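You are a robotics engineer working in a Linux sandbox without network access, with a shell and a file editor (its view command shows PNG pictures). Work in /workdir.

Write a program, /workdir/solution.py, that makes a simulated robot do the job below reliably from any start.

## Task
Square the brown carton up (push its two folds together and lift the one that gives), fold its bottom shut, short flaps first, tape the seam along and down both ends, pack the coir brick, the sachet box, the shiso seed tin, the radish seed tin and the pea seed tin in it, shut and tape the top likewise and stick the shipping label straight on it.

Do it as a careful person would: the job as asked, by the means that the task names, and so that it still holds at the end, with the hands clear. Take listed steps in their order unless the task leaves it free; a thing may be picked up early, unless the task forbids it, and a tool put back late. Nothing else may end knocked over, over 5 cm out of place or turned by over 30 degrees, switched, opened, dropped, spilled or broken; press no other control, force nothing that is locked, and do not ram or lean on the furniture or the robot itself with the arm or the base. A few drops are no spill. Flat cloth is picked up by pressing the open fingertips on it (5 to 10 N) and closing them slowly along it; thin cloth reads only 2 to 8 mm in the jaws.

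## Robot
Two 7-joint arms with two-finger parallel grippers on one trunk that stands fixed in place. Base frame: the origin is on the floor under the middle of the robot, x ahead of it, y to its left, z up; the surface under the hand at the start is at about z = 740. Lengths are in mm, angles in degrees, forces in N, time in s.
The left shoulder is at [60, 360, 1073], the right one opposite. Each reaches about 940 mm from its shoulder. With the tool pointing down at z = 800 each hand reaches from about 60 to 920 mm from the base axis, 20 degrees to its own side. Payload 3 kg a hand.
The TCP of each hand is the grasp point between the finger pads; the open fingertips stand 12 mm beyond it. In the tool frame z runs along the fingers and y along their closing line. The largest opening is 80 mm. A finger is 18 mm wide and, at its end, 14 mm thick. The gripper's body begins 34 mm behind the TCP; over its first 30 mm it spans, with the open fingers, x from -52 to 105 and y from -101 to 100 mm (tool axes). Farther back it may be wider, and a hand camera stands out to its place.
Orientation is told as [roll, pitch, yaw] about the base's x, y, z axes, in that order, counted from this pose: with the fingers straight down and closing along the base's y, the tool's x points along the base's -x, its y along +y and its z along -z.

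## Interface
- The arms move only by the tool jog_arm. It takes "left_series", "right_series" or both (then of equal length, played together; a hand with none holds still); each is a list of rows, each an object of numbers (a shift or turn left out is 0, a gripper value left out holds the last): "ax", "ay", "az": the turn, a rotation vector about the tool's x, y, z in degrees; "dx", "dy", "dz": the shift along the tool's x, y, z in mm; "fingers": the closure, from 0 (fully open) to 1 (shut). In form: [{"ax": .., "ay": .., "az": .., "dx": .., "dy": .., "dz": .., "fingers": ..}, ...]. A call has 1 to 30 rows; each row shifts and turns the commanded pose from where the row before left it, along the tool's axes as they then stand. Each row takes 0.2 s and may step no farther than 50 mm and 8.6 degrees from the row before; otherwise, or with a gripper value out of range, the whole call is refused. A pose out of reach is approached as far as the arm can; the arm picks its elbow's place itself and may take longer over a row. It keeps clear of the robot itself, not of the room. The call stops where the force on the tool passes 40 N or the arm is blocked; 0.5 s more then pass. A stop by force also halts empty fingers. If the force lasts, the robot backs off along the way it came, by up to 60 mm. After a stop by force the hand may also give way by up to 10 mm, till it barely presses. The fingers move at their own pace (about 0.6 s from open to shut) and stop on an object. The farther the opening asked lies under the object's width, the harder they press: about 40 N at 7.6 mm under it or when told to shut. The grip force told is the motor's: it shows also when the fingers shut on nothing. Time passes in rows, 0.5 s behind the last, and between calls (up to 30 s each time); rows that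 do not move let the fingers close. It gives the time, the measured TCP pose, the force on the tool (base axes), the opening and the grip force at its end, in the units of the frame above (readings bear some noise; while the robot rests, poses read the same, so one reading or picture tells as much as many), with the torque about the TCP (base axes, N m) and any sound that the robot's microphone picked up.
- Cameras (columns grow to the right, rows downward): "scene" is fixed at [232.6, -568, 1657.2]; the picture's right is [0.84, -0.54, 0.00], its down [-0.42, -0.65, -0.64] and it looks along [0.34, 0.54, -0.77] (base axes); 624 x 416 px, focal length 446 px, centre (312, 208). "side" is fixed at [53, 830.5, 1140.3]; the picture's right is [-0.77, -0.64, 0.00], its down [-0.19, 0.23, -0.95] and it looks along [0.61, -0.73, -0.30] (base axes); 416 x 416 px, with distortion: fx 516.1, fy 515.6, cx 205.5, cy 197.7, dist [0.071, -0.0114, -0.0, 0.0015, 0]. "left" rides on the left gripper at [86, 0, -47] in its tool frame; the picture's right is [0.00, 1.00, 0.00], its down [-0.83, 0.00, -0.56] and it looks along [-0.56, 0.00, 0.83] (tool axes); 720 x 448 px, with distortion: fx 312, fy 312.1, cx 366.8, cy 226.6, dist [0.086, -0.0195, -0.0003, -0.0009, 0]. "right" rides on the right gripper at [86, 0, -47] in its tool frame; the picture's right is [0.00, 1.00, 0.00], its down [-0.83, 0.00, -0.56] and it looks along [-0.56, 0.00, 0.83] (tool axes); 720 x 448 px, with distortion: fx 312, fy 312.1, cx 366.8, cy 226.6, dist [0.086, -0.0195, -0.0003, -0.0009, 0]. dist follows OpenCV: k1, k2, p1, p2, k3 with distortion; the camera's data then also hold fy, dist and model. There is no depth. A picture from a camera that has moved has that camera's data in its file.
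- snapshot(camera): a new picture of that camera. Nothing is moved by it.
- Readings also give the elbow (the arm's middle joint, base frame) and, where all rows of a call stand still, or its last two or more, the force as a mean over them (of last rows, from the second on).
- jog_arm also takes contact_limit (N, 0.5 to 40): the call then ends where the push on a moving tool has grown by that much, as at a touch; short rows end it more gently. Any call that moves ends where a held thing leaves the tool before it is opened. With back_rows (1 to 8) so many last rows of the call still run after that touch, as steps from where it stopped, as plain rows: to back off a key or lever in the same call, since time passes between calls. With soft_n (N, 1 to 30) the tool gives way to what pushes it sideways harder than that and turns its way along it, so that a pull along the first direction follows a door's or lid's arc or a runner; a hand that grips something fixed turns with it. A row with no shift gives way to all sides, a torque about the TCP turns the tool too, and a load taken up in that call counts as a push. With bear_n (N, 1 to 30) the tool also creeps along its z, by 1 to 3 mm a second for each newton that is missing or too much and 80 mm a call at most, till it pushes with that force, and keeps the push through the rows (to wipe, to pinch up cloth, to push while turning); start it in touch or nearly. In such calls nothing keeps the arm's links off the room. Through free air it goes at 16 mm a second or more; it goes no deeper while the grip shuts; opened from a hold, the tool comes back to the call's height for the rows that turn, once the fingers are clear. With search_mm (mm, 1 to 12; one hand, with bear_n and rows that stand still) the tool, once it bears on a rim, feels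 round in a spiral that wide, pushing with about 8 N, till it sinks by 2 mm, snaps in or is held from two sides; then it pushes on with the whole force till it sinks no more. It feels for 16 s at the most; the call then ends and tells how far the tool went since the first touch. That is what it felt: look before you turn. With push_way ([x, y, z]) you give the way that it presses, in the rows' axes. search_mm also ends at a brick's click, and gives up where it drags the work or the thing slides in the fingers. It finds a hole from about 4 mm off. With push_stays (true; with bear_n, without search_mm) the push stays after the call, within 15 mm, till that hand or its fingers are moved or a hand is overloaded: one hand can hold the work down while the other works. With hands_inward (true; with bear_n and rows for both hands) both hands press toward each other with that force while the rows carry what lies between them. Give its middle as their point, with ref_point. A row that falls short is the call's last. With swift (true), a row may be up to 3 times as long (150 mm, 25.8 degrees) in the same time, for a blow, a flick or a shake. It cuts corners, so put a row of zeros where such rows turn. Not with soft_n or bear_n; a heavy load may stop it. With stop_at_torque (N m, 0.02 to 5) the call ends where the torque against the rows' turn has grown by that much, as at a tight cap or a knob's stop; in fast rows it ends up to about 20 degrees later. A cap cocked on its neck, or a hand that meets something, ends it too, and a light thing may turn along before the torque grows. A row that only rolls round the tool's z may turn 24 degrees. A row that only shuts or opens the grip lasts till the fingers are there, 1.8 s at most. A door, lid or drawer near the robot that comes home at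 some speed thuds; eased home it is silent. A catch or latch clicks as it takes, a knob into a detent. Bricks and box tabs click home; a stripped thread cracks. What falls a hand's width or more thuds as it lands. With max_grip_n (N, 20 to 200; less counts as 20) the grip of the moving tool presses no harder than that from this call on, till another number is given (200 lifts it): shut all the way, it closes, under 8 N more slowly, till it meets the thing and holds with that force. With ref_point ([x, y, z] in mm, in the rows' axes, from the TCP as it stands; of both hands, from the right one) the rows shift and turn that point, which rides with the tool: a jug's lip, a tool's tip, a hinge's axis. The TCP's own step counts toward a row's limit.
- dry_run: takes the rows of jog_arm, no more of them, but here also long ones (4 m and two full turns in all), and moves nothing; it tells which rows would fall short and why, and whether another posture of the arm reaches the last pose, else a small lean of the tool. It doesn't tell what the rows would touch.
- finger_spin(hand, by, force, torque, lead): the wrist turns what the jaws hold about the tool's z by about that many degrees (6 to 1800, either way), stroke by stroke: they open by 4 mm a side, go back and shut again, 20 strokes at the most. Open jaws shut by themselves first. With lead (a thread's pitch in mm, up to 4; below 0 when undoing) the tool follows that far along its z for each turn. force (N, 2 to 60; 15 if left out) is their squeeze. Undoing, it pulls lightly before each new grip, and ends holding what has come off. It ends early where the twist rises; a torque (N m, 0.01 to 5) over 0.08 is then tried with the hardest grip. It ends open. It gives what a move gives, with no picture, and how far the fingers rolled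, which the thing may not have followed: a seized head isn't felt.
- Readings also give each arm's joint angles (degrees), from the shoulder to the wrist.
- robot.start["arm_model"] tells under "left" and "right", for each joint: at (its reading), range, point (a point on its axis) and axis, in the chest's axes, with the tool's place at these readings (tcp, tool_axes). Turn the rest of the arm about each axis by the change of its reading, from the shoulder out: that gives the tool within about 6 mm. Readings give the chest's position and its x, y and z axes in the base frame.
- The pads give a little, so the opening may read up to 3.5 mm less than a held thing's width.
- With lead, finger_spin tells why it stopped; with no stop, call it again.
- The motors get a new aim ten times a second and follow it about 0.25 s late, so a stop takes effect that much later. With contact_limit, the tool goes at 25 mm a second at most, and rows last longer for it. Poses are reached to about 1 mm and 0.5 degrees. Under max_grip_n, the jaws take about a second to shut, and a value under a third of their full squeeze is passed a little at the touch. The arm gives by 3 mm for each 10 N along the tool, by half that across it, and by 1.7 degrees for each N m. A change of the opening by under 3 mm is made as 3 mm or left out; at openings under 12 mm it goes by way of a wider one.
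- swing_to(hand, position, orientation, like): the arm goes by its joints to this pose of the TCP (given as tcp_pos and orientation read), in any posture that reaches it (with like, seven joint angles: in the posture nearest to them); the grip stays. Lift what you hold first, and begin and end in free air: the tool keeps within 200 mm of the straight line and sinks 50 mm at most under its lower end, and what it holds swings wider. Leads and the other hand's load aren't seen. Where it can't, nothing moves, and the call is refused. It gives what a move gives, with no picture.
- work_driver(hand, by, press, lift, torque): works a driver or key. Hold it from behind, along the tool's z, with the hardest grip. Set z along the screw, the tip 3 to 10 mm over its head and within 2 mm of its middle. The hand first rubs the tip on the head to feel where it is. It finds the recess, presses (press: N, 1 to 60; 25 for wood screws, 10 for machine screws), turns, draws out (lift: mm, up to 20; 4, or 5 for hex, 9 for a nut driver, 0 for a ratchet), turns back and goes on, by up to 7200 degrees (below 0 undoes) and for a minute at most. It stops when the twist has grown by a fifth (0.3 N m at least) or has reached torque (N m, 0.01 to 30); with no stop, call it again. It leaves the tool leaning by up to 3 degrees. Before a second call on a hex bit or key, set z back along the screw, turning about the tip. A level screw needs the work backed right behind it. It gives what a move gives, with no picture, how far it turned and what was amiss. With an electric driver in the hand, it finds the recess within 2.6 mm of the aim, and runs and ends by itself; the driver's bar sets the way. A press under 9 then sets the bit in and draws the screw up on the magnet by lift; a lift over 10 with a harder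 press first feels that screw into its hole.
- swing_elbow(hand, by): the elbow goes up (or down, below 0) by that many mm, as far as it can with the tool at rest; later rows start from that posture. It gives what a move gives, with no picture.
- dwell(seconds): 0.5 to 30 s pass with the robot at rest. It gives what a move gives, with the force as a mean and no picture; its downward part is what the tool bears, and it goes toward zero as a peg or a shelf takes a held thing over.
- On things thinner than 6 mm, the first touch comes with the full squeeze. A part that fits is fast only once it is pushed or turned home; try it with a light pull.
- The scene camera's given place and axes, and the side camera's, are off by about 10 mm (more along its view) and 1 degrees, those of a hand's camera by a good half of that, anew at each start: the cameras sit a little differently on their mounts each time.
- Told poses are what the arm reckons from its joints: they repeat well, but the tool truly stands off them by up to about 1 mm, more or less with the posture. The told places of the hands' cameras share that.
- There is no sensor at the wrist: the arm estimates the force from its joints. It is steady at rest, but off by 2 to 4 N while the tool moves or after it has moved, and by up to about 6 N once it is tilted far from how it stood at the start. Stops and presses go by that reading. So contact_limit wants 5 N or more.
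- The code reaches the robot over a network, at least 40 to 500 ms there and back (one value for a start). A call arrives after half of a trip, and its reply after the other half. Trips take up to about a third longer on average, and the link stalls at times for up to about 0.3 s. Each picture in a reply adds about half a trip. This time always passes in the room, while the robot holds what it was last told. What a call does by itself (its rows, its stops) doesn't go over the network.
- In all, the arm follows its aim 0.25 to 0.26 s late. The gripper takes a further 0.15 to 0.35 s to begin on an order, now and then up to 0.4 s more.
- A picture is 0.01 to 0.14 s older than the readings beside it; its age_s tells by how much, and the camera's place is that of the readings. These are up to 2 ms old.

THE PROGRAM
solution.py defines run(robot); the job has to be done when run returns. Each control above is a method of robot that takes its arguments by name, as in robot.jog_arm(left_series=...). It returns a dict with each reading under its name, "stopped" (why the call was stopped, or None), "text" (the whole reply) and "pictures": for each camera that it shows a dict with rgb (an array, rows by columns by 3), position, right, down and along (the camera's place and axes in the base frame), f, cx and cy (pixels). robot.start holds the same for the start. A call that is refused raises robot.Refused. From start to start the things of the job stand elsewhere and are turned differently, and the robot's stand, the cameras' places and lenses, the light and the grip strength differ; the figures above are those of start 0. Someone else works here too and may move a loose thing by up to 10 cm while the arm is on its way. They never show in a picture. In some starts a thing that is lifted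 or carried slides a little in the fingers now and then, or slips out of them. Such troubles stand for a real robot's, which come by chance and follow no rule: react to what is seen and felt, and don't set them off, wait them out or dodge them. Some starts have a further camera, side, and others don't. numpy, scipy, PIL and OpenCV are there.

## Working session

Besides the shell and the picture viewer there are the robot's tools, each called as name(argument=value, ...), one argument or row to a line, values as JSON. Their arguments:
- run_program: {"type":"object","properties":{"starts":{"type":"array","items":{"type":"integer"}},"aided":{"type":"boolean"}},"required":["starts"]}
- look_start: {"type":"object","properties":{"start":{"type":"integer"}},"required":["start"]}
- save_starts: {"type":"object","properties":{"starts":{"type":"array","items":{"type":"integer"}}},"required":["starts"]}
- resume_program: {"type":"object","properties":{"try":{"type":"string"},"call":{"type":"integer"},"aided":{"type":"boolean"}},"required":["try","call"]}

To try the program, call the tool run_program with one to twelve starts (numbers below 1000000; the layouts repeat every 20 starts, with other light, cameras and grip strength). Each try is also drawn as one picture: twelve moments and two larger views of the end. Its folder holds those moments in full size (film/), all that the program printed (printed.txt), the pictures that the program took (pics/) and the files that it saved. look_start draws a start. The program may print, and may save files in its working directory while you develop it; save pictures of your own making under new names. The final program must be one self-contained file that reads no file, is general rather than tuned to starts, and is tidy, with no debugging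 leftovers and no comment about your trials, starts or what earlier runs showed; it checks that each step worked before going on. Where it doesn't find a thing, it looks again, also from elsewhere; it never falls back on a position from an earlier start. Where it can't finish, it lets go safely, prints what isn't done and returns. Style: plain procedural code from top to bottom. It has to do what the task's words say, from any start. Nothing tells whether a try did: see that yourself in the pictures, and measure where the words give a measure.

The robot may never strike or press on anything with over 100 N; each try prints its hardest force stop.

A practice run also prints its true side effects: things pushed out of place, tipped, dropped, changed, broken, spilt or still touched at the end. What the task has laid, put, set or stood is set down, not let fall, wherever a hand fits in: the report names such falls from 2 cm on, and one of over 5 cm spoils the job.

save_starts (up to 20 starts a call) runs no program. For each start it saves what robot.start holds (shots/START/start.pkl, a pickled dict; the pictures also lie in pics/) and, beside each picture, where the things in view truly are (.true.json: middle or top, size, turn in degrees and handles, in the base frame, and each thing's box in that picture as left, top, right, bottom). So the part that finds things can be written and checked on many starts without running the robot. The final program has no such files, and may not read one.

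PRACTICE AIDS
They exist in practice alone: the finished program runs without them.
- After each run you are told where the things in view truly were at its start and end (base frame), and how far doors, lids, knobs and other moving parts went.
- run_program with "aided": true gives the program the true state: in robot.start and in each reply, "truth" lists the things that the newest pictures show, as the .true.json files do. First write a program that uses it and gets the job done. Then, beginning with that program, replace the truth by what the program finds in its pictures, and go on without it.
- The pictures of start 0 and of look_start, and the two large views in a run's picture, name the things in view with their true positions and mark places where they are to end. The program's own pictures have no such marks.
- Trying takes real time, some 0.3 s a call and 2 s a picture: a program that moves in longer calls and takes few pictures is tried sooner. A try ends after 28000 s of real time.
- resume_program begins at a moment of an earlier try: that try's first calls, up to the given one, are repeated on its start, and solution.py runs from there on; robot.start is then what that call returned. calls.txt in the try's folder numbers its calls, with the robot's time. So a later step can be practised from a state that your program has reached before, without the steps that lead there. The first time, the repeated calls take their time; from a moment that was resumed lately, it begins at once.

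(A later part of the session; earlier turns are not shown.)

run_program(
  starts=[100,101,102,103,104,105,106,107,108,109],
  aided=true,
)

```text
start 100: the program ran to its end; ended at 63 s after 44 calls; force stops 0; side effects: none; picture: runs/096_start100/film.png
truly, at the start (base frame, mm): brown carton middle [589.0, 55.0, 742.0], turned -93.0 degrees; coir brick middle [550.0, 404.0, 763.0], turned 35.0 degrees; brown carton inside top [545.0, 57.0, 818.0], turned -93.0 degrees; sachet box middle [625.0, 286.0, 761.0], turned 28.0 degrees; shiso seed tin middle [716.0, 318.0, 766.0], turned 24.0 degrees; radish seed tin middle [667.0, 395.0, 766.0], turned 34.0 degrees; pea seed tin middle [617.0, 473.0, 766.0], turned 44.0 degrees; shipping label middle [639.0, -457.0, 815.0], turned -101.0 degrees; brown carton back top flap middle [669.0, -101.0, 751.0], turned to 0.0 degrees (shut 90.0, open 0.0); brown carton back wall middle [580.0, -95.0, 751.0], turned to 178.0 degrees (shut 90.0, open 0.0); red tape gun middle [574.0, -287.0, 769.0], turned 9.0 degrees; brown carton back bottom flap middle [492.0, -90.0, 751.0], turned to 0.0 degrees (shut 90.0, open 0.0); brown carton right bottom flap middle [493.0, -125.0, 744.0], turned to -0.0 degrees (shut 90.0, open 0.0); picking board middle [626.0, 369.0, 743.0], turned 32.0 degrees; brown carton front top flap middle [678.0, 49.0, 742.0], turned to 0.0 degrees (shut 90.0, open 0.0); carton leaflet middle [912.0, -215.0, 873.0], turned -102.0 degrees
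truly, at the end (base frame, mm): brown carton middle [589.0, 55.0, 742.0], turned -93.0 degrees; coir brick middle [550.0, 404.0, 763.0], turned 35.0 degrees; brown carton inside top [545.0, 57.0, 818.0], turned -93.0 degrees; sachet box middle [625.0, 286.0, 761.0], turned 28.0 degrees; shiso seed tin middle [716.0, 318.0, 766.0], turned 24.0 degrees; radish seed tin middle [667.0, 395.0, 766.0], turned 34.0 degrees; pea seed tin middle [617.0, 473.0, 766.0], turned 44.0 degrees; shipping label middle [639.0, -457.0, 815.0], turned -101.0 degrees; label feeder middle [671.0, -463.0, 777.0], turned -101.0 degrees; red tape gun middle [574.0, -287.0, 769.0], turned 9.0 degrees; brown carton left wall middle [591.0, 90.0, 748.0], turned to 2.0 degrees (shut 90.0, open 0.0); brown carton left bottom flap middle [507.0, 95.0, 748.0], turned to 0.0 degrees (shut 90.0, open 0.0); brown carton left top flap middle [676.0, 84.0, 748.0], turned to 0.0 degrees (shut 90.0, open 0.0); brown carton front bottom flap middle [501.0, 60.0, 742.0], turned to 0.0 degrees (shut 90.0, open 0.0); picking board middle [626.0, 369.0, 743.0], turned 32.0 degrees; rubber band packet middle [905.0, -615.0, 757.0], turned -86.0 degrees
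truly, parts that move: brown carton back top flap turns from 90 (shut) to 0 (open) degrees: 0 at the start, 0 to 0 on the way, 0 at the end; brown carton back wall turns from 90 (shut) to 0 (open) degrees: 178 at the start, 178 to 178 on the way, 178 at the end; brown carton back bottom flap turns from 90 (shut) to 0 (open) degrees: 0 at the start, 0 to 0 on the way, 0 at the end; brown carton right bottom flap turns from 90 (shut) to 0 (open) degrees: -0 at the start, -0 to -0 on the way, -0 at the end; brown carton front top flap turns from 90 (shut) to 0 (open) degrees: 0 at the start, 0 to 0 on the way, 0 at the end; brown carton left bottom flap turns from 90 (shut) to 0 (open) degrees: 0 at the start, 0 to 0 on the way, 0 at the end; brown carton front bottom flap turns from 90 (shut) to 0 (open) degrees: 0 at the start, 0 to 0 on the way, 0 at the end; brown carton right wall turns from 90 (shut) to 0 (open) degrees: 2 at the start, 2 to 2 on the way, 2 at the end

start 101: the program ran to its end; ended at 51 s after 48 calls; force stops 0; side effects: none; picture: runs/096_start101/film.png
truly, at the start (base frame, mm): brown carton middle [456.0, 78.0, 742.0], turned -90.0 degrees; coir brick middle [596.0, 455.0, 763.0], turned -78.0 degrees; brown carton inside top [411.0, 78.0, 818.0], turned -90.0 degrees; sachet box middle [458.0, 432.0, 761.0], turned -85.0 degrees; shiso seed tin middle [451.0, 335.0, 766.0], turned -89.0 degrees; radish seed tin middle [542.0, 350.0, 766.0], turned -79.0 degrees; pea seed tin middle [633.0, 365.0, 766.0], turned -69.0 degrees; shipping label middle [512.0, -456.0, 815.0], turned -99.0 degrees; picking board middle [534.0, 398.0, 743.0], turned -81.0 degrees; brown carton back top flap middle [546.0, -71.0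, 751.0], turned to 0.0 degrees (shut 90.0, open 0.0); brown carton left wall middle [455.0, 113.0, 748.0], turned to 2.0 degrees (shut 90.0, open 0.0); brown carton left bottom flap middle [370.0, 113.0, 748.0], turned to 0.0 degrees (shut 90.0, open 0.0); brown carton back wall middle [457.0, -72.0, 751.0], turned to 178.0 degrees (shut 90.0, open 0.0); brown carton front top flap middle [544.0, 79.0, 742.0], turned to 0.0 degrees (shut 90.0, open 0.0); brown carton right top flap middle [542.0, -106.0, 744.0], turned to -0.0 degrees (shut 90.0, open 0.0); brown carton left top flap middle [540.0, 114.0, 748.0], turned to 0.0 degrees (shut 90.0, open 0.0)
truly, at the end (base frame, mm): brown carton middle [456.0, 78.0, 742.0], turned -90.0 degrees; coir brick middle [596.0, 455.0, 763.0], turned -78.0 degrees; brown carton inside top [411.0, 78.0, 818.0], turned -90.0 degrees; sachet box middle [458.0, 432.0, 761.0], turned -85.0 degrees; shiso seed tin middle [451.0, 335.0, 766.0], turned -89.0 degrees; radish seed tin middle [542.0, 350.0, 766.0], turned -79.0 degrees; pea seed tin middle [633.0, 365.0, 766.0], turned -69.0 degrees; shipping label middle [512.0, -456.0, 815.0], turned -99.0 degrees; label feeder middle [545.0, -461.0, 777.0], turned -99.0 degrees; red tape gun middle [544.0, -280.0, 769.0], turned 10.0 degrees; brown carton left wall middle [455.0, 113.0, 748.0], turned to 2.0 degrees (shut 90.0, open 0.0); brown carton left bottom flap middle [370.0, 113.0, 748.0], turned to 0.0 degrees (shut 90.0, open 0.0); brown carton left top flap middle [540.0, 114.0, 748.0], turned to 0.0 degrees (shut 90.0, open 0.0); brown carton front bottom flap middle [367.0, 77.0, 742.0], turned to 0.0 degrees (shut 90.0, open 0.0); brown carton front top flap middle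 [544.0, 79.0, 742.0], turned to 0.0 degrees (shut 90.0, open 0.0); picking board middle [534.0, 398.0, 743.0], turned -81.0 degrees
truly, parts that move: brown carton back top flap turns from 90 (shut) to 0 (open) degrees: 0 at the start, 0 to 0 on the way, 0 at the end; brown carton left wall turns from 90 (shut) to 0 (open) degrees: 2 at the start, 2 to 2 on the way, 2 at the end; brown carton left bottom flap turns from 90 (shut) to 0 (open) degrees: 0 at the start, 0 to 0 on the way, 0 at the end; brown carton back wall turns from 90 (shut) to 0 (open) degrees: 178 at the start, 178 to 178 on the way, 178 at the end; brown carton front top flap turns from 90 (shut) to 0 (open) degrees: 0 at the start, 0 to 0 on the way, 0 at the end; brown carton right top flap turns from 90 (shut) to 0 (open) degrees: -0 at the start, -0 to -0 on the way, -0 at the end; brown carton left top flap turns from 90 (shut) to 0 (open) degrees: 0 at the start, 0 to 0 on the way, 0 at the end; brown carton right wall turns from 90 (shut) to 0 (open) degrees: 2 at the start, 2 to 2 on the way, 2 at the end

start 102: the program ran to its end; ended at 49 s after 44 calls; force stops 0; side effects: none; picture: runs/096_start102/film.png
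truly, at the start (base frame, mm): brown carton middle [405.0, 29.0, 742.0], turned -69.0 degrees; coir brick middle [598.0, 317.0, 763.0], turned -153.0 degrees; brown carton inside top [363.0, 13.0, 818.0], turned -69.0 degrees; sachet box middle [541.0, 445.0, 761.0], turned -160.0 degrees; shiso seed tin middle [446.0, 427.0, 766.0], turned -164.0 degrees; radish seed tin middle [484.0, 343.0, 766.0], turned -154.0 degrees; pea seed tin middle [521.0, 259.0, 766.0], turned -144.0 degrees; shipping label middle [523.0, -452.0, 815.0], turned -92.0 degrees; brown carton back wall middle [458.0, -111.0, 751.0], turned to 178.0 degrees (shut 90.0, open 0.0); brown carton back bottom flap middle [375.0, -143.0, 751.0], turned to 0.0 degrees (shut 90.0, open 0.0); brown carton left wall middle [393.0, 62.0, 748.0], turned to 2.0 degrees (shut 90.0, open 0.0); brown carton front bottom flap middle [322.0, -3.0, 742.0], turned to 0.0 degrees (shut 90.0, open 0.0); brown carton left bottom flap middle [313.0, 32.0, 748.0], turned to 0.0 degrees (shut 90.0, open 0.0); brown carton back top flap middle [541.0, -80.0, 751.0], turned to 0.0 degrees (shut 90.0, open 0.0); brown carton right bottom flap middle [391.0, -174.0, 744.0], turned to -0.0 degrees (shut 90.0, open 0.0); picking board middle [528.0, 362.0, 743.0], turned -156.0 degrees
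truly, at the end (base frame, mm): brown carton middle [405.0, 29.0, 742.0], turned -69.0 degrees; coir brick middle [598.0, 317.0, 763.0], turned -153.0 degrees; brown carton inside top [363.0, 13.0, 818.0], turned -69.0 degrees; sachet box middle [541.0, 445.0, 761.0], turned -160.0 degrees; shiso seed tin middle [446.0, 427.0, 766.0], turned -164.0 degrees; radish seed tin middle [484.0, 343.0, 766.0], turned -154.0 degrees; pea seed tin middle [521.0, 259.0, 766.0], turned -144.0 degrees; shipping label middle [523.0, -452.0, 815.0], turned -92.0 degrees; label feeder middle [556.0, -453.0, 777.0], turned -92.0 degrees; red tape gun middle [500.0, -290.0, 769.0], turned 13.0 degrees; brown carton left top flap middle [472.0, 92.0, 748.0], turned to 0.0 degrees (shut 90.0, open 0.0); brown carton left wall middle [393.0, 62.0, 748.0], turned to 2.0 degrees (shut 90.0, open 0.0); brown carton front top flap middle [488.0, 60.0, 742.0], turned to 0.0 degrees (shut 90.0, open 0.0); brown carton left bottom flap middle [313.0, 32.0, 748.0], turned to 0.0 degrees (shut 90.0, open 0.0); brown carton right bottom flap middle [391.0, -174.0, 744.0], turned to -0.0 degrees (shut 90.0, open 0.0); rubber band packet middle [805.0, -615.0, 757.0], turned -86.0 degrees
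truly, parts that move: brown carton back wall turns from 90 (shut) to 0 (open) degrees: 178 at the start, 178 to 178 on the way, 178 at the end; brown carton back bottom flap turns from 90 (shut) to 0 (open) degrees: 0 at the start, 0 to 0 on the way, 0 at the end; brown carton left wall turns from 90 (shut) to 0 (open) degrees: 2 at the start, 2 to 2 on the way, 2 at the end; brown carton front bottom flap turns from 90 (shut) to 0 (open) degrees: 0 at the start, 0 to 0 on the way, 0 at the end; brown carton left bottom flap turns from 90 (shut) to 0 (open) degrees: 0 at the start, 0 to 0 on the way, 0 at the end; brown carton back top flap turns from 90 (shut) to 0 (open) degrees: 0 at the start, 0 to 0 on the way, 0 at the end; brown carton right bottom flap turns from 90 (shut) to 0 (open) degrees: -0 at the start, -0 to -0 on the way, -0 at the end; brown carton left top flap turns from 90 (shut) to 0 (open) degrees: 0 at the start, 0 to 0 on the way, 0 at the end

start 103: the program ran to its end; ended at 56 s after 42 calls; force stops 0; side effects: none; picture: runs/096_start103/film.png
truly, at the start (base frame, mm): brown carton middle [587.0, 50.0, 742.0], turned -88.0 degrees; coir brick middle [619.0, 257.0, 763.0], turned -178.0 degrees; brown carton inside top [542.0, 48.0, 818.0], turned -88.0 degrees; sachet box middle [622.0, 397.0, 761.0], turned 175.0 degrees; shiso seed tin middle [528.0, 421.0, 766.0], turned 171.0 degrees; radish seed tin middle [526.0, 329.0, 766.0], turned -179.0 degrees; pea seed tin middle [525.0, 237.0, 766.0], turned -169.0 degrees; shipping label middle [662.0, -518.0, 815.0], turned -82.0 degrees; picking board middle [574.0, 328.0, 743.0], turned 179.0 degrees; brown carton back wall middle [593.0, -100.0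, 751.0], turned to 178.0 degrees (shut 90.0, open 0.0); brown carton right wall middle [594.0, -135.0, 744.0], turned to 2.0 degrees (shut 90.0, open 0.0); brown carton back bottom flap middle [504.0, -103.0, 751.0], turned to 0.0 degrees (shut 90.0, open 0.0); brown carton right bottom flap middle [510.0, -138.0, 744.0], turned to -0.0 degrees (shut 90.0, open 0.0); brown carton back top flap middle [682.0, -96.0, 751.0], turned to 0.0 degrees (shut 90.0, open 0.0); brown carton right top flap middle [679.0, -131.0, 744.0], turned to -0.0 degrees (shut 90.0, open 0.0); red tape gun middle [651.0, -331.0, 769.0], turned 13.0 degrees
truly, at the end (base frame, mm): brown carton middle [587.0, 50.0, 742.0], turned -88.0 degrees; coir brick middle [619.0, 257.0, 763.0], turned -178.0 degrees; brown carton inside top [542.0, 48.0, 818.0], turned -88.0 degrees; sachet box middle [622.0, 397.0, 761.0], turned 175.0 degrees; shiso seed tin middle [528.0, 421.0, 766.0], turned 171.0 degrees; radish seed tin middle [526.0, 329.0, 766.0], turned -179.0 degrees; pea seed tin middle [525.0, 237.0, 766.0], turned -169.0 degrees; shipping label middle [662.0, -518.0, 815.0], turned -82.0 degrees; label feeder middle [694.0, -513.0, 777.0], turned -82.0 degrees; red tape gun middle [651.0, -331.0, 769.0], turned 13.0 degrees; brown carton left wall middle [585.0, 85.0, 748.0], turned to 2.0 degrees (shut 90.0, open 0.0); picking board middle [574.0, 328.0, 743.0], turned 179.0 degrees; brown carton left bottom flap middle [501.0, 82.0, 748.0], turned to 0.0 degrees (shut 90.0, open 0.0); brown carton left top flap middle [670.0, 89.0, 748.0], turned to 0.0 degrees (shut 90.0, open 0.0); brown carton front bottom flap middle [498.0, 47.0, 742.0], turned to 0.0 degrees (shut 90.0, open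 0.0); brown carton front top flap middle [676.0, 54.0, 742.0], turned to 0.0 degrees (shut 90.0, open 0.0)
truly, parts that move: brown carton back wall turns from 90 (shut) to 0 (open) degrees: 178 at the start, 178 to 178 on the way, 178 at the end; brown carton right wall turns from 90 (shut) to 0 (open) degrees: 2 at the start, 2 to 2 on the way, 2 at the end; brown carton back bottom flap turns from 90 (shut) to 0 (open) degrees: 0 at the start, 0 to 0 on the way, 0 at the end; brown carton right bottom flap turns from 90 (shut) to 0 (open) degrees: -0 at the start, -0 to -0 on the way, -0 at the end; brown carton back top flap turns from 90 (shut) to 0 (open) degrees: 0 at the start, 0 to 0 on the way, 0 at the end; brown carton right top flap turns from 90 (shut) to 0 (open) degrees: -0 at the start, -0 to -0 on the way, -0 at the end; brown carton left bottom flap turns from 90 (shut) to 0 (open) degrees: 0 at the start, 0 to 0 on the way, 0 at the end; brown carton left wall turns from 90 (shut) to 0 (open) degrees: 2 at the start, 2 to 2 on the way, 2 at the end

start 104: the program ran to its end; ended at 47 s after 43 calls; force stops 0; side effects: none; picture: runs/096_start104/film.png
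truly, at the start (base frame, mm): brown carton middle [483.0, 106.0, 742.0], turned -70.0 degrees; coir brick middle [494.0, 349.0, 763.0], turned 177.0 degrees; brown carton inside top [441.0, 91.0, 818.0], turned -70.0 degrees; sachet box middle [509.0, 488.0, 761.0], turned 170.0 degrees; shiso seed tin middle [417.0, 520.0, 766.0], turned 166.0 degrees; radish seed tin middle [408.0, 428.0, 766.0], turned 176.0 degrees; pea seed tin middle [398.0, 337.0, 766.0], turned -174.0 degrees; shipping label middle [533.0, -408.0, 815.0], turned -92.0 degrees; picking board middle [455.0, 423.0, 743.0], turned 174.0 degrees; brown carton back top flap middle [617.0, -6.0, 751.0], turned to 0.0 degrees (shut 90.0, open 0.0); brown carton back wall middle [533.0, -35.0, 751.0], turned to 178.0 degrees (shut 90.0, open 0.0); brown carton right wall middle [545.0, -69.0, 744.0], turned to 2.0 degrees (shut 90.0, open 0.0); brown carton front top flap middle [566.0, 136.0, 742.0], turned to 0.0 degrees (shut 90.0, open 0.0); brown carton back bottom flap middle [449.0, -65.0, 751.0], turned to 0.0 degrees (shut 90.0, open 0.0); carton leaflet middle [842.0, -147.0, 873.0], turned -83.0 degrees; brown carton right bottom flap middle [465.0, -97.0, 744.0], turned to -0.0 degrees (shut 90.0, open 0.0)
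truly, at the end (base frame, mm): brown carton middle [483.0, 106.0, 742.0], turned -70.0 degrees; coir brick middle [494.0, 349.0, 763.0], turned 177.0 degrees; brown carton inside top [441.0, 91.0, 818.0], turned -70.0 degrees; sachet box middle [509.0, 488.0, 761.0], turned 170.0 degrees; shiso seed tin middle [417.0, 520.0, 766.0], turned 166.0 degrees; radish seed tin middle [408.0, 428.0, 766.0], turned 176.0 degrees; pea seed tin middle [398.0, 337.0, 766.0], turned -174.0 degrees; shipping label middle [533.0, -408.0, 815.0], turned -92.0 degrees; label feeder middle [566.0, -410.0, 777.0], turned -92.0 degrees; red tape gun middle [468.0, -244.0, 769.0], turned 12.0 degrees; brown carton left top flap middle [551.0, 167.0, 748.0], turned to 0.0 degrees (shut 90.0, open 0.0); brown carton left wall middle [471.0, 139.0, 748.0], turned to 2.0 degrees (shut 90.0, open 0.0); brown carton front top flap middle [566.0, 136.0, 742.0], turned to 0.0 degrees (shut 90.0, open 0.0); picking board middle [455.0, 423.0, 743.0], turned 174.0 degrees; brown carton left bottom flap middle [391.0, 110.0, 748.0], turned to 0.0 degrees (shut 90.0, open 0.0); rubber band packet middle [805.0, -565.0, 757.0], turned -86.0 degrees
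truly, parts that move: brown carton back top flap turns from 90 (shut) to 0 (open) degrees: 0 at the start, 0 to 0 on the way, 0 at the end; brown carton back wall turns from 90 (shut) to 0 (open) degrees: 178 at the start, 178 to 178 on the way, 178 at the end; brown carton right wall turns from 90 (shut) to 0 (open) degrees: 2 at the start, 2 to 2 on the way, 2 at the end; brown carton front top flap turns from 90 (shut) to 0 (open) degrees: 0 at the start, 0 to 0 on the way, 0 at the end; brown carton back bottom flap turns from 90 (shut) to 0 (open) degrees: 0 at the start, 0 to 0 on the way, 0 at the end; brown carton right bottom flap turns from 90 (shut) to 0 (open) degrees: -0 at the start, -0 to -0 on the way, -0 at the end; brown carton left wall turns from 90 (shut) to 0 (open) degrees: 2 at the start, 2 to 2 on the way, 2 at the end; brown carton left top flap turns from 90 (shut) to 0 (open) degrees: 0 at the start, 0 to 0 on the way, 0 at the end

start 105: the program ran to its end; ended at 56 s after 49 calls; force stops 0; side effects: none; picture: runs/096_start105/film.png
truly, at the start (base frame, mm): brown carton middle [425.0, 116.0, 742.0], turned -59.0 degrees; coir brick middle [422.0, 396.0, 763.0], turned 77.0 degrees; brown carton inside top [387.0, 93.0, 818.0], turned -59.0 degrees; sachet box middle [557.0, 358.0, 761.0], turned 70.0 degrees; shiso seed tin middle [604.0, 443.0, 766.0], turned 66.0 degrees; radish seed tin middle [515.0, 468.0, 766.0], turned 76.0 degrees; pea seed tin middle [427.0, 492.0, 766.0], turned 86.0 degrees; shipping label middle [483.0, -409.0, 815.0], turned -91.0 degrees; picking board middle [502.0, 421.0, 743.0], turned 74.0 degrees; brown carton left top flap middle [480.0, 190.0, 748.0], turned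 to 0.0 degrees (shut 90.0, open 0.0); brown carton back top flap middle [579.0, 34.0, 751.0], turned to 0.0 degrees (shut 90.0, open 0.0); brown carton left wall middle [407.0, 146.0, 748.0], turned to 2.0 degrees (shut 90.0, open 0.0); brown carton front top flap middle [501.0, 162.0, 742.0], turned to 0.0 degrees (shut 90.0, open 0.0); brown carton back wall middle [503.0, -12.0, 751.0], turned to 178.0 degrees (shut 90.0, open 0.0); brown carton right wall middle [521.0, -42.0, 744.0], turned to 2.0 degrees (shut 90.0, open 0.0); brown carton left bottom flap middle [335.0, 102.0, 748.0], turned to 0.0 degrees (shut 90.0, open 0.0)
truly, at the end (base frame, mm): brown carton middle [425.0, 116.0, 742.0], turned -59.0 degrees; coir brick middle [422.0, 396.0, 763.0], turned 77.0 degrees; brown carton inside top [387.0, 93.0, 818.0], turned -59.0 degrees; sachet box middle [557.0, 358.0, 761.0], turned 70.0 degrees; shiso seed tin middle [604.0, 443.0, 766.0], turned 66.0 degrees; radish seed tin middle [515.0, 468.0, 766.0], turned 76.0 degrees; pea seed tin middle [427.0, 492.0, 766.0], turned 86.0 degrees; shipping label middle [483.0, -409.0, 815.0], turned -91.0 degrees; label feeder middle [516.0, -409.0, 777.0], turned -91.0 degrees; red tape gun middle [498.0, -236.0, 769.0], turned 11.0 degrees; brown carton left top flap middle [480.0, 190.0, 748.0], turned to 0.0 degrees (shut 90.0, open 0.0); brown carton left wall middle [407.0, 146.0, 748.0], turned to 2.0 degrees (shut 90.0, open 0.0); brown carton front top flap middle [501.0, 162.0, 742.0], turned to 0.0 degrees (shut 90.0, open 0.0); picking board middle [502.0, 421.0, 743.0], turned 74.0 degrees; brown carton left bottom flap middle [335.0, 102.0, 748.0], turned to 0.0 degrees (shut 90.0, open 0.0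); brown carton right bottom flap middle [449.0, -86.0, 744.0], turned to -0.0 degrees (shut 90.0, open 0.0)
truly, parts that move: brown carton left top flap turns from 90 (shut) to 0 (open) degrees: 0 at the start, 0 to 0 on the way, 0 at the end; brown carton back top flap turns from 90 (shut) to 0 (open) degrees: 0 at the start, 0 to 0 on the way, 0 at the end; brown carton left wall turns from 90 (shut) to 0 (open) degrees: 2 at the start, 2 to 2 on the way, 2 at the end; brown carton front top flap turns from 90 (shut) to 0 (open) degrees: 0 at the start, 0 to 0 on the way, 0 at the end; brown carton back wall turns from 90 (shut) to 0 (open) degrees: 178 at the start, 178 to 178 on the way, 178 at the end; brown carton right wall turns from 90 (shut) to 0 (open) degrees: 2 at the start, 2 to 2 on the way, 2 at the end; brown carton left bottom flap turns from 90 (shut) to 0 (open) degrees: 0 at the start, 0 to 0 on the way, 0 at the end; brown carton right bottom flap turns from 90 (shut) to 0 (open) degrees: -0 at the start, -0 to -0 on the way, -0 at the end

start 106: the program ran to its end; ended at 63 s after 40 calls; force stops 0; side effects: none; picture: runs/096_start106/film.png
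truly, at the start (base frame, mm): brown carton middle [610.0, 135.0, 742.0], turned -86.0 degrees; coir brick middle [587.0, 495.0, 763.0], turned 10.0 degrees; brown carton inside top [566.0, 132.0, 818.0], turned -86.0 degrees; sachet box middle [604.0, 356.0, 761.0], turned 3.0 degrees; shiso seed tin middle [700.0, 345.0, 766.0], turned -1.0 degrees; radish seed tin middle [689.0, 437.0, 766.0], turned 9.0 degrees; pea seed tin middle [678.0, 528.0, 766.0], turned 19.0 degrees; shipping label middle [648.0, -407.0, 815.0], turned -95.0 degrees; picking board middle [641.0, 431.0, 743.0], turned 7.0 degrees; brown carton back bottom flap middle [531.0, -20.0, 751.0], turned to 0.0 degrees (shut 90.0, open 0.0); brown carton right bottom flap middle [537.0, -55.0, 744.0], turned to -0.0 degrees (shut 90.0, open 0.0); brown carton back wall middle [619.0, -15.0, 751.0], turned to 178.0 degrees (shut 90.0, open 0.0); brown carton front bottom flap middle [522.0, 129.0, 742.0], turned to 0.0 degrees (shut 90.0, open 0.0); brown carton left bottom flap middle [523.0, 165.0, 748.0], turned to 0.0 degrees (shut 90.0, open 0.0); brown carton left wall middle [608.0, 170.0, 748.0], turned to 2.0 degrees (shut 90.0, open 0.0); red tape gun middle [630.0, -236.0, 769.0], turned 8.0 degrees
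truly, at the end (base frame, mm): brown carton middle [610.0, 135.0, 742.0], turned -86.0 degrees; coir brick middle [587.0, 495.0, 763.0], turned 10.0 degrees; brown carton inside top [566.0, 132.0, 818.0], turned -86.0 degrees; sachet box middle [604.0, 356.0, 761.0], turned 3.0 degrees; shiso seed tin middle [700.0, 345.0, 766.0], turned -1.0 degrees; radish seed tin middle [689.0, 437.0, 766.0], turned 9.0 degrees; pea seed tin middle [678.0, 528.0, 766.0], turned 19.0 degrees; shipping label middle [648.0, -407.0, 815.0], turned -95.0 degrees; label feeder middle [681.0, -410.0, 777.0], turned -95.0 degrees; red tape gun middle [630.0, -236.0, 769.0], turned 8.0 degrees; brown carton left wall middle [608.0, 170.0, 748.0], turned to 2.0 degrees (shut 90.0, open 0.0); brown carton left bottom flap middle [523.0, 165.0, 748.0], turned to 0.0 degrees (shut 90.0, open 0.0); brown carton left top flap middle [693.0, 175.0, 748.0], turned to 0.0 degrees (shut 90.0, open 0.0); picking board middle [641.0, 431.0, 743.0], turned 7.0 degrees; brown carton front bottom flap middle [522.0, 129.0, 742.0], turned to 0.0 degrees (shut 90.0, open 0.0); brown carton front top flap middle [699.0, 140.0, 742.0], turned to 0.0 degrees (shut 90.0, open 0.0)
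truly, parts that move: brown carton back bottom flap turns from 90 (shut) to 0 (open) degrees: 0 at the start, 0 to 0 on the way, 0 at the end; brown carton right bottom flap turns from 90 (shut) to 0 (open) degrees: -0 at the start, -0 to -0 on the way, -0 at the end; brown carton back wall turns from 90 (shut) to 0 (open) degrees: 178 at the start, 178 to 178 on the way, 178 at the end; brown carton front bottom flap turns from 90 (shut) to 0 (open) degrees: 0 at the start, 0 to 0 on the way, 0 at the end; brown carton left bottom flap turns from 90 (shut) to 0 (open) degrees: 0 at the start, 0 to 0 on the way, 0 at the end; brown carton left wall turns from 90 (shut) to 0 (open) degrees: 2 at the start, 2 to 2 on the way, 2 at the end; brown carton left top flap turns from 90 (shut) to 0 (open) degrees: 0 at the start, 0 to 0 on the way, 0 at the end; brown carton right wall turns from 90 (shut) to 0 (open) degrees: 2 at the start, 2 to 2 on the way, 2 at the end

start 107: the program ran to its end; ended at 73 s after 50 calls; force stops 0; side effects: none; picture: runs/096_start107/film.png
truly, at the start (base frame, mm): brown carton middle [410.0, 105.0, 742.0], turned -90.0 degrees; coir brick middle [385.0, 419.0, 763.0], turned 76.0 degrees; brown carton inside top [365.0, 105.0, 818.0], turned -90.0 degrees; sachet box middle [519.0, 379.0, 761.0], turned 69.0 degrees; shiso seed tin middle [567.0, 463.0, 766.0], turned 65.0 degrees; radish seed tin middle [479.0, 489.0, 766.0], turned 75.0 degrees; pea seed tin middle [391.0, 515.0, 766.0], turned 85.0 degrees; shipping label middle [472.0, -400.0, 815.0], turned -90.0 degrees; picking board middle [465.0, 443.0, 743.0], turned 73.0 degrees; brown carton back top flap middle [499.0, -45.0, 751.0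], turned to 0.0 degrees (shut 90.0, open 0.0); brown carton front top flap middle [499.0, 105.0, 742.0], turned to 0.0 degrees (shut 90.0, open 0.0); carton leaflet middle [735.0, -190.0, 873.0], turned -90.0 degrees; brown carton left top flap middle [495.0, 140.0, 748.0], turned to 0.0 degrees (shut 90.0, open 0.0); brown carton back wall middle [410.0, -45.0, 751.0], turned to 178.0 degrees (shut 90.0, open 0.0); brown carton right wall middle [410.0, -80.0, 744.0], turned to 2.0 degrees (shut 90.0, open 0.0); brown carton left wall middle [410.0, 140.0, 748.0], turned to 2.0 degrees (shut 90.0, open 0.0)
truly, at the end (base frame, mm): brown carton middle [410.0, 105.0, 742.0], turned -90.0 degrees; coir brick middle [385.0, 419.0, 763.0], turned 76.0 degrees; brown carton inside top [365.0, 105.0, 818.0], turned -90.0 degrees; sachet box middle [519.0, 379.0, 761.0], turned 69.0 degrees; shiso seed tin middle [567.0, 463.0, 766.0], turned 65.0 degrees; radish seed tin middle [479.0, 489.0, 766.0], turned 75.0 degrees; pea seed tin middle [391.0, 515.0, 766.0], turned 85.0 degrees; shipping label middle [472.0, -400.0, 815.0], turned -90.0 degrees; label feeder middle [505.0, -400.0, 777.0], turned -90.0 degrees; red tape gun middle [455.0, -250.0, 769.0], turned 10.0 degrees; brown carton left wall middle [410.0, 140.0, 748.0], turned to 2.0 degrees (shut 90.0, open 0.0); brown carton left bottom flap middle [325.0, 140.0, 748.0], turned to 0.0 degrees (shut 90.0, open 0.0); carton leaflet middle [735.0, -190.0, 873.0], turned -90.0 degrees; brown carton left top flap middle [495.0, 140.0, 748.0], turned to 0.0 degrees (shut 90.0, open 0.0); brown carton front bottom flap middle [321.0, 105.0, 742.0], turned to 0.0 degrees (shut 90.0, open 0.0); brown carton front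 top flap middle [499.0, 105.0, 742.0], turned to 0.0 degrees (shut 90.0, open 0.0)
truly, parts that move: brown carton back top flap turns from 90 (shut) to 0 (open) degrees: 0 at the start, 0 to 0 on the way, 0 at the end; brown carton front top flap turns from 90 (shut) to 0 (open) degrees: 0 at the start, 0 to 0 on the way, 0 at the end; brown carton left top flap turns from 90 (shut) to 0 (open) degrees: 0 at the start, 0 to 0 on the way, 0 at the end; brown carton back wall turns from 90 (shut) to 0 (open) degrees: 178 at the start, 178 to 178 on the way, 178 at the end; brown carton right wall turns from 90 (shut) to 0 (open) degrees: 2 at the start, 2 to 2 on the way, 2 at the end; brown carton left wall turns from 90 (shut) to 0 (open) degrees: 2 at the start, 2 to 2 on the way, 2 at the end; brown carton left bottom flap turns from 90 (shut) to 0 (open) degrees: 0 at the start, 0 to 0 on the way, 0 at the end; brown carton front bottom flap turns from 90 (shut) to 0 (open) degrees: 0 at the start, 0 to 0 on the way, 0 at the end

start 108: the program ran to its end; ended at 59 s after 45 calls; force stops 0; side effects: none; picture: runs/096_start108/film.png
truly, at the start (base frame, mm): brown carton middle [560.0, 5.0, 742.0], turned -90.0 degrees; coir brick middle [627.0, 355.0, 763.0], turned -87.0 degrees; brown carton inside top [515.0, 5.0, 818.0], turned -90.0 degrees; sachet box middle [487.0, 356.0, 761.0], turned -94.0 degrees; shiso seed tin middle [464.0, 262.0, 766.0], turned -98.0 degrees; radish seed tin middle [556.0, 261.0, 766.0], turned -88.0 degrees; pea seed tin middle [648.0, 260.0, 766.0], turned -78.0 degrees; shipping label middle [622.0, -500.0, 815.0], turned -90.0 degrees; picking board middle [557.0, 309.0, 743.0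], turned -90.0 degrees; brown carton back wall middle [560.0, -145.0, 751.0], turned to 178.0 degrees (shut 90.0, open 0.0); brown carton right wall middle [560.0, -180.0, 744.0], turned to 2.0 degrees (shut 90.0, open 0.0); brown carton back top flap middle [649.0, -145.0, 751.0], turned to 0.0 degrees (shut 90.0, open 0.0); brown carton back bottom flap middle [471.0, -145.0, 751.0], turned to 0.0 degrees (shut 90.0, open 0.0); brown carton right bottom flap middle [475.0, -180.0, 744.0], turned to -0.0 degrees (shut 90.0, open 0.0); red tape gun middle [605.0, -350.0, 769.0], turned 10.0 degrees; brown carton front top flap middle [649.0, 5.0, 742.0], turned to 0.0 degrees (shut 90.0, open 0.0)
truly, at the end (base frame, mm): brown carton middle [560.0, 5.0, 742.0], turned -90.0 degrees; coir brick middle [627.0, 355.0, 763.0], turned -87.0 degrees; brown carton inside top [515.0, 5.0, 818.0], turned -90.0 degrees; sachet box middle [487.0, 356.0, 761.0], turned -94.0 degrees; shiso seed tin middle [464.0, 262.0, 766.0], turned -98.0 degrees; radish seed tin middle [556.0, 261.0, 766.0], turned -88.0 degrees; pea seed tin middle [648.0, 260.0, 766.0], turned -78.0 degrees; shipping label middle [622.0, -500.0, 815.0], turned -90.0 degrees; label feeder middle [655.0, -500.0, 777.0], turned -90.0 degrees; red tape gun middle [605.0, -350.0, 769.0], turned 10.0 degrees; brown carton left wall middle [560.0, 40.0, 748.0], turned to 2.0 degrees (shut 90.0, open 0.0); brown carton left bottom flap middle [475.0, 40.0, 748.0], turned to 0.0 degrees (shut 90.0, open 0.0); carton leaflet middle [885.0, -290.0, 873.0], turned -90.0 degrees; brown carton left top flap middle [645.0, 40.0, 748.0], turned to 0.0 degrees (shut 90.0, open 0.0); picking board middle [557.0, 309.0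, 743.0], turned -90.0 degrees; brown carton front bottom flap middle [471.0, 5.0, 742.0], turned to 0.0 degrees (shut 90.0, open 0.0)
truly, parts that move: brown carton back wall turns from 90 (shut) to 0 (open) degrees: 178 at the start, 178 to 178 on the way, 178 at the end; brown carton right wall turns from 90 (shut) to 0 (open) degrees: 2 at the start, 2 to 2 on the way, 2 at the end; brown carton back top flap turns from 90 (shut) to 0 (open) degrees: 0 at the start, 0 to 0 on the way, 0 at the end; brown carton back bottom flap turns from 90 (shut) to 0 (open) degrees: 0 at the start, 0 to 0 on the way, 0 at the end; brown carton right bottom flap turns from 90 (shut) to 0 (open) degrees: -0 at the start, -0 to -0 on the way, -0 at the end; brown carton front top flap turns from 90 (shut) to 0 (open) degrees: 0 at the start, 0 to 0 on the way, 0 at the end; brown carton left bottom flap turns from 90 (shut) to 0 (open) degrees: 0 at the start, 0 to 0 on the way, 0 at the end; brown carton left wall turns from 90 (shut) to 0 (open) degrees: 2 at the start, 2 to 2 on the way, 2 at the end

start 109: the program ran to its end; ended at 74 s after 48 calls; force stops 0; side effects: none; picture: runs/096_start109/film.png
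truly, at the start (base frame, mm): brown carton middle [460.0, -45.0, 742.0], turned -90.0 degrees; coir brick middle [443.0, 349.0, 763.0], turned 25.0 degrees; brown carton inside top [415.0, -45.0, 818.0], turned -90.0 degrees; sachet box middle [496.0, 220.0, 761.0], turned 18.0 degrees; shiso seed tin middle [591.0, 235.0, 766.0], turned 14.0 degrees; radish seed tin middle [556.0, 320.0, 766.0], turned 24.0 degrees; pea seed tin middle [521.0, 406.0, 766.0], turned 34.0 degrees; shipping label middle [522.0, -550.0, 815.0], turned -90.0 degrees; picking board middle [512.0, 302.0, 743.0], turned 22.0 degrees; brown carton back top flap middle [549.0, -195.0, 751.0], turned to 0.0 degrees (shut 90.0, open 0.0); brown carton back wall middle [460.0, -195.0, 751.0], turned to 178.0 degrees (shut 90.0, open 0.0); brown carton front top flap middle [549.0, -45.0, 742.0], turned to 0.0 degrees (shut 90.0, open 0.0); brown carton left top flap middle [545.0, -10.0, 748.0], turned to 0.0 degrees (shut 90.0, open 0.0); brown carton left wall middle [460.0, -10.0, 748.0], turned to 2.0 degrees (shut 90.0, open 0.0); brown carton right wall middle [460.0, -230.0, 744.0], turned to 2.0 degrees (shut 90.0, open 0.0); brown carton back bottom flap middle [371.0, -195.0, 751.0], turned to 0.0 degrees (shut 90.0, open 0.0)
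truly, at the end (base frame, mm): brown carton middle [460.0, -45.0, 742.0], turned -90.0 degrees; coir brick middle [443.0, 349.0, 763.0], turned 25.0 degrees; brown carton inside top [415.0, -45.0, 818.0], turned -90.0 degrees; sachet box middle [496.0, 220.0, 761.0], turned 18.0 degrees; shiso seed tin middle [591.0, 235.0, 766.0], turned 14.0 degrees; radish seed tin middle [556.0, 320.0, 766.0], turned 24.0 degrees; pea seed tin middle [521.0, 406.0, 766.0], turned 34.0 degrees; shipping label middle [522.0, -550.0, 815.0], turned -90.0 degrees; label feeder middle [555.0, -550.0, 777.0], turned -90.0 degrees; red tape gun middle [505.0, -400.0, 769.0], turned 10.0 degrees; brown carton left wall middle [460.0, -10.0, 748.0], turned to 2.0 degrees (shut 90.0, open 0.0); brown carton left bottom flap middle [375.0, -10.0, 748.0], turned to 0.0 degrees (shut 90.0, open 0.0); carton leaflet middle [785.0, -340.0, 873.0], turned -90.0 degrees; brown carton left top flap middle [545.0, -10.0, 748.0], turned to 0.0 degrees (shut 90.0, open 0.0); brown carton front bottom flap middle [371.0, -45.0, 742.0], turned to 0.0 degrees (shut 90.0, open 0.0); brown carton front top flap middle [549.0, -45.0, 742.0], turned to 0.0 degrees (shut 90.0, open 0.0)
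truly, parts that move: brown carton back top flap turns from 90 (shut) to 0 (open) degrees: 0 at the start, 0 to 0 on the way, 0 at the end; brown carton back wall turns from 90 (shut) to 0 (open) degrees: 178 at the start, 178 to 178 on the way, 178 at the end; brown carton front top flap turns from 90 (shut) to 0 (open) degrees: 0 at the start, 0 to 0 on the way, 0 at the end; brown carton left top flap turns from 90 (shut) to 0 (open) degrees: 0 at the start, 0 to 0 on the way, 0 at the end; brown carton left wall turns from 90 (shut) to 0 (open) degrees: 2 at the start, 2 to 2 on the way, 2 at the end; brown carton right wall turns from 90 (shut) to 0 (open) degrees: 2 at the start, 2 to 2 on the way, 2 at the end; brown carton back bottom flap turns from 90 (shut) to 0 (open) degrees: 0 at the start, 0 to 0 on the way, 0 at the end; brown carton right bottom flap turns from 90 (shut) to 0 (open) degrees: -0 at the start, -0 to -0 on the way, -0 at the end
```

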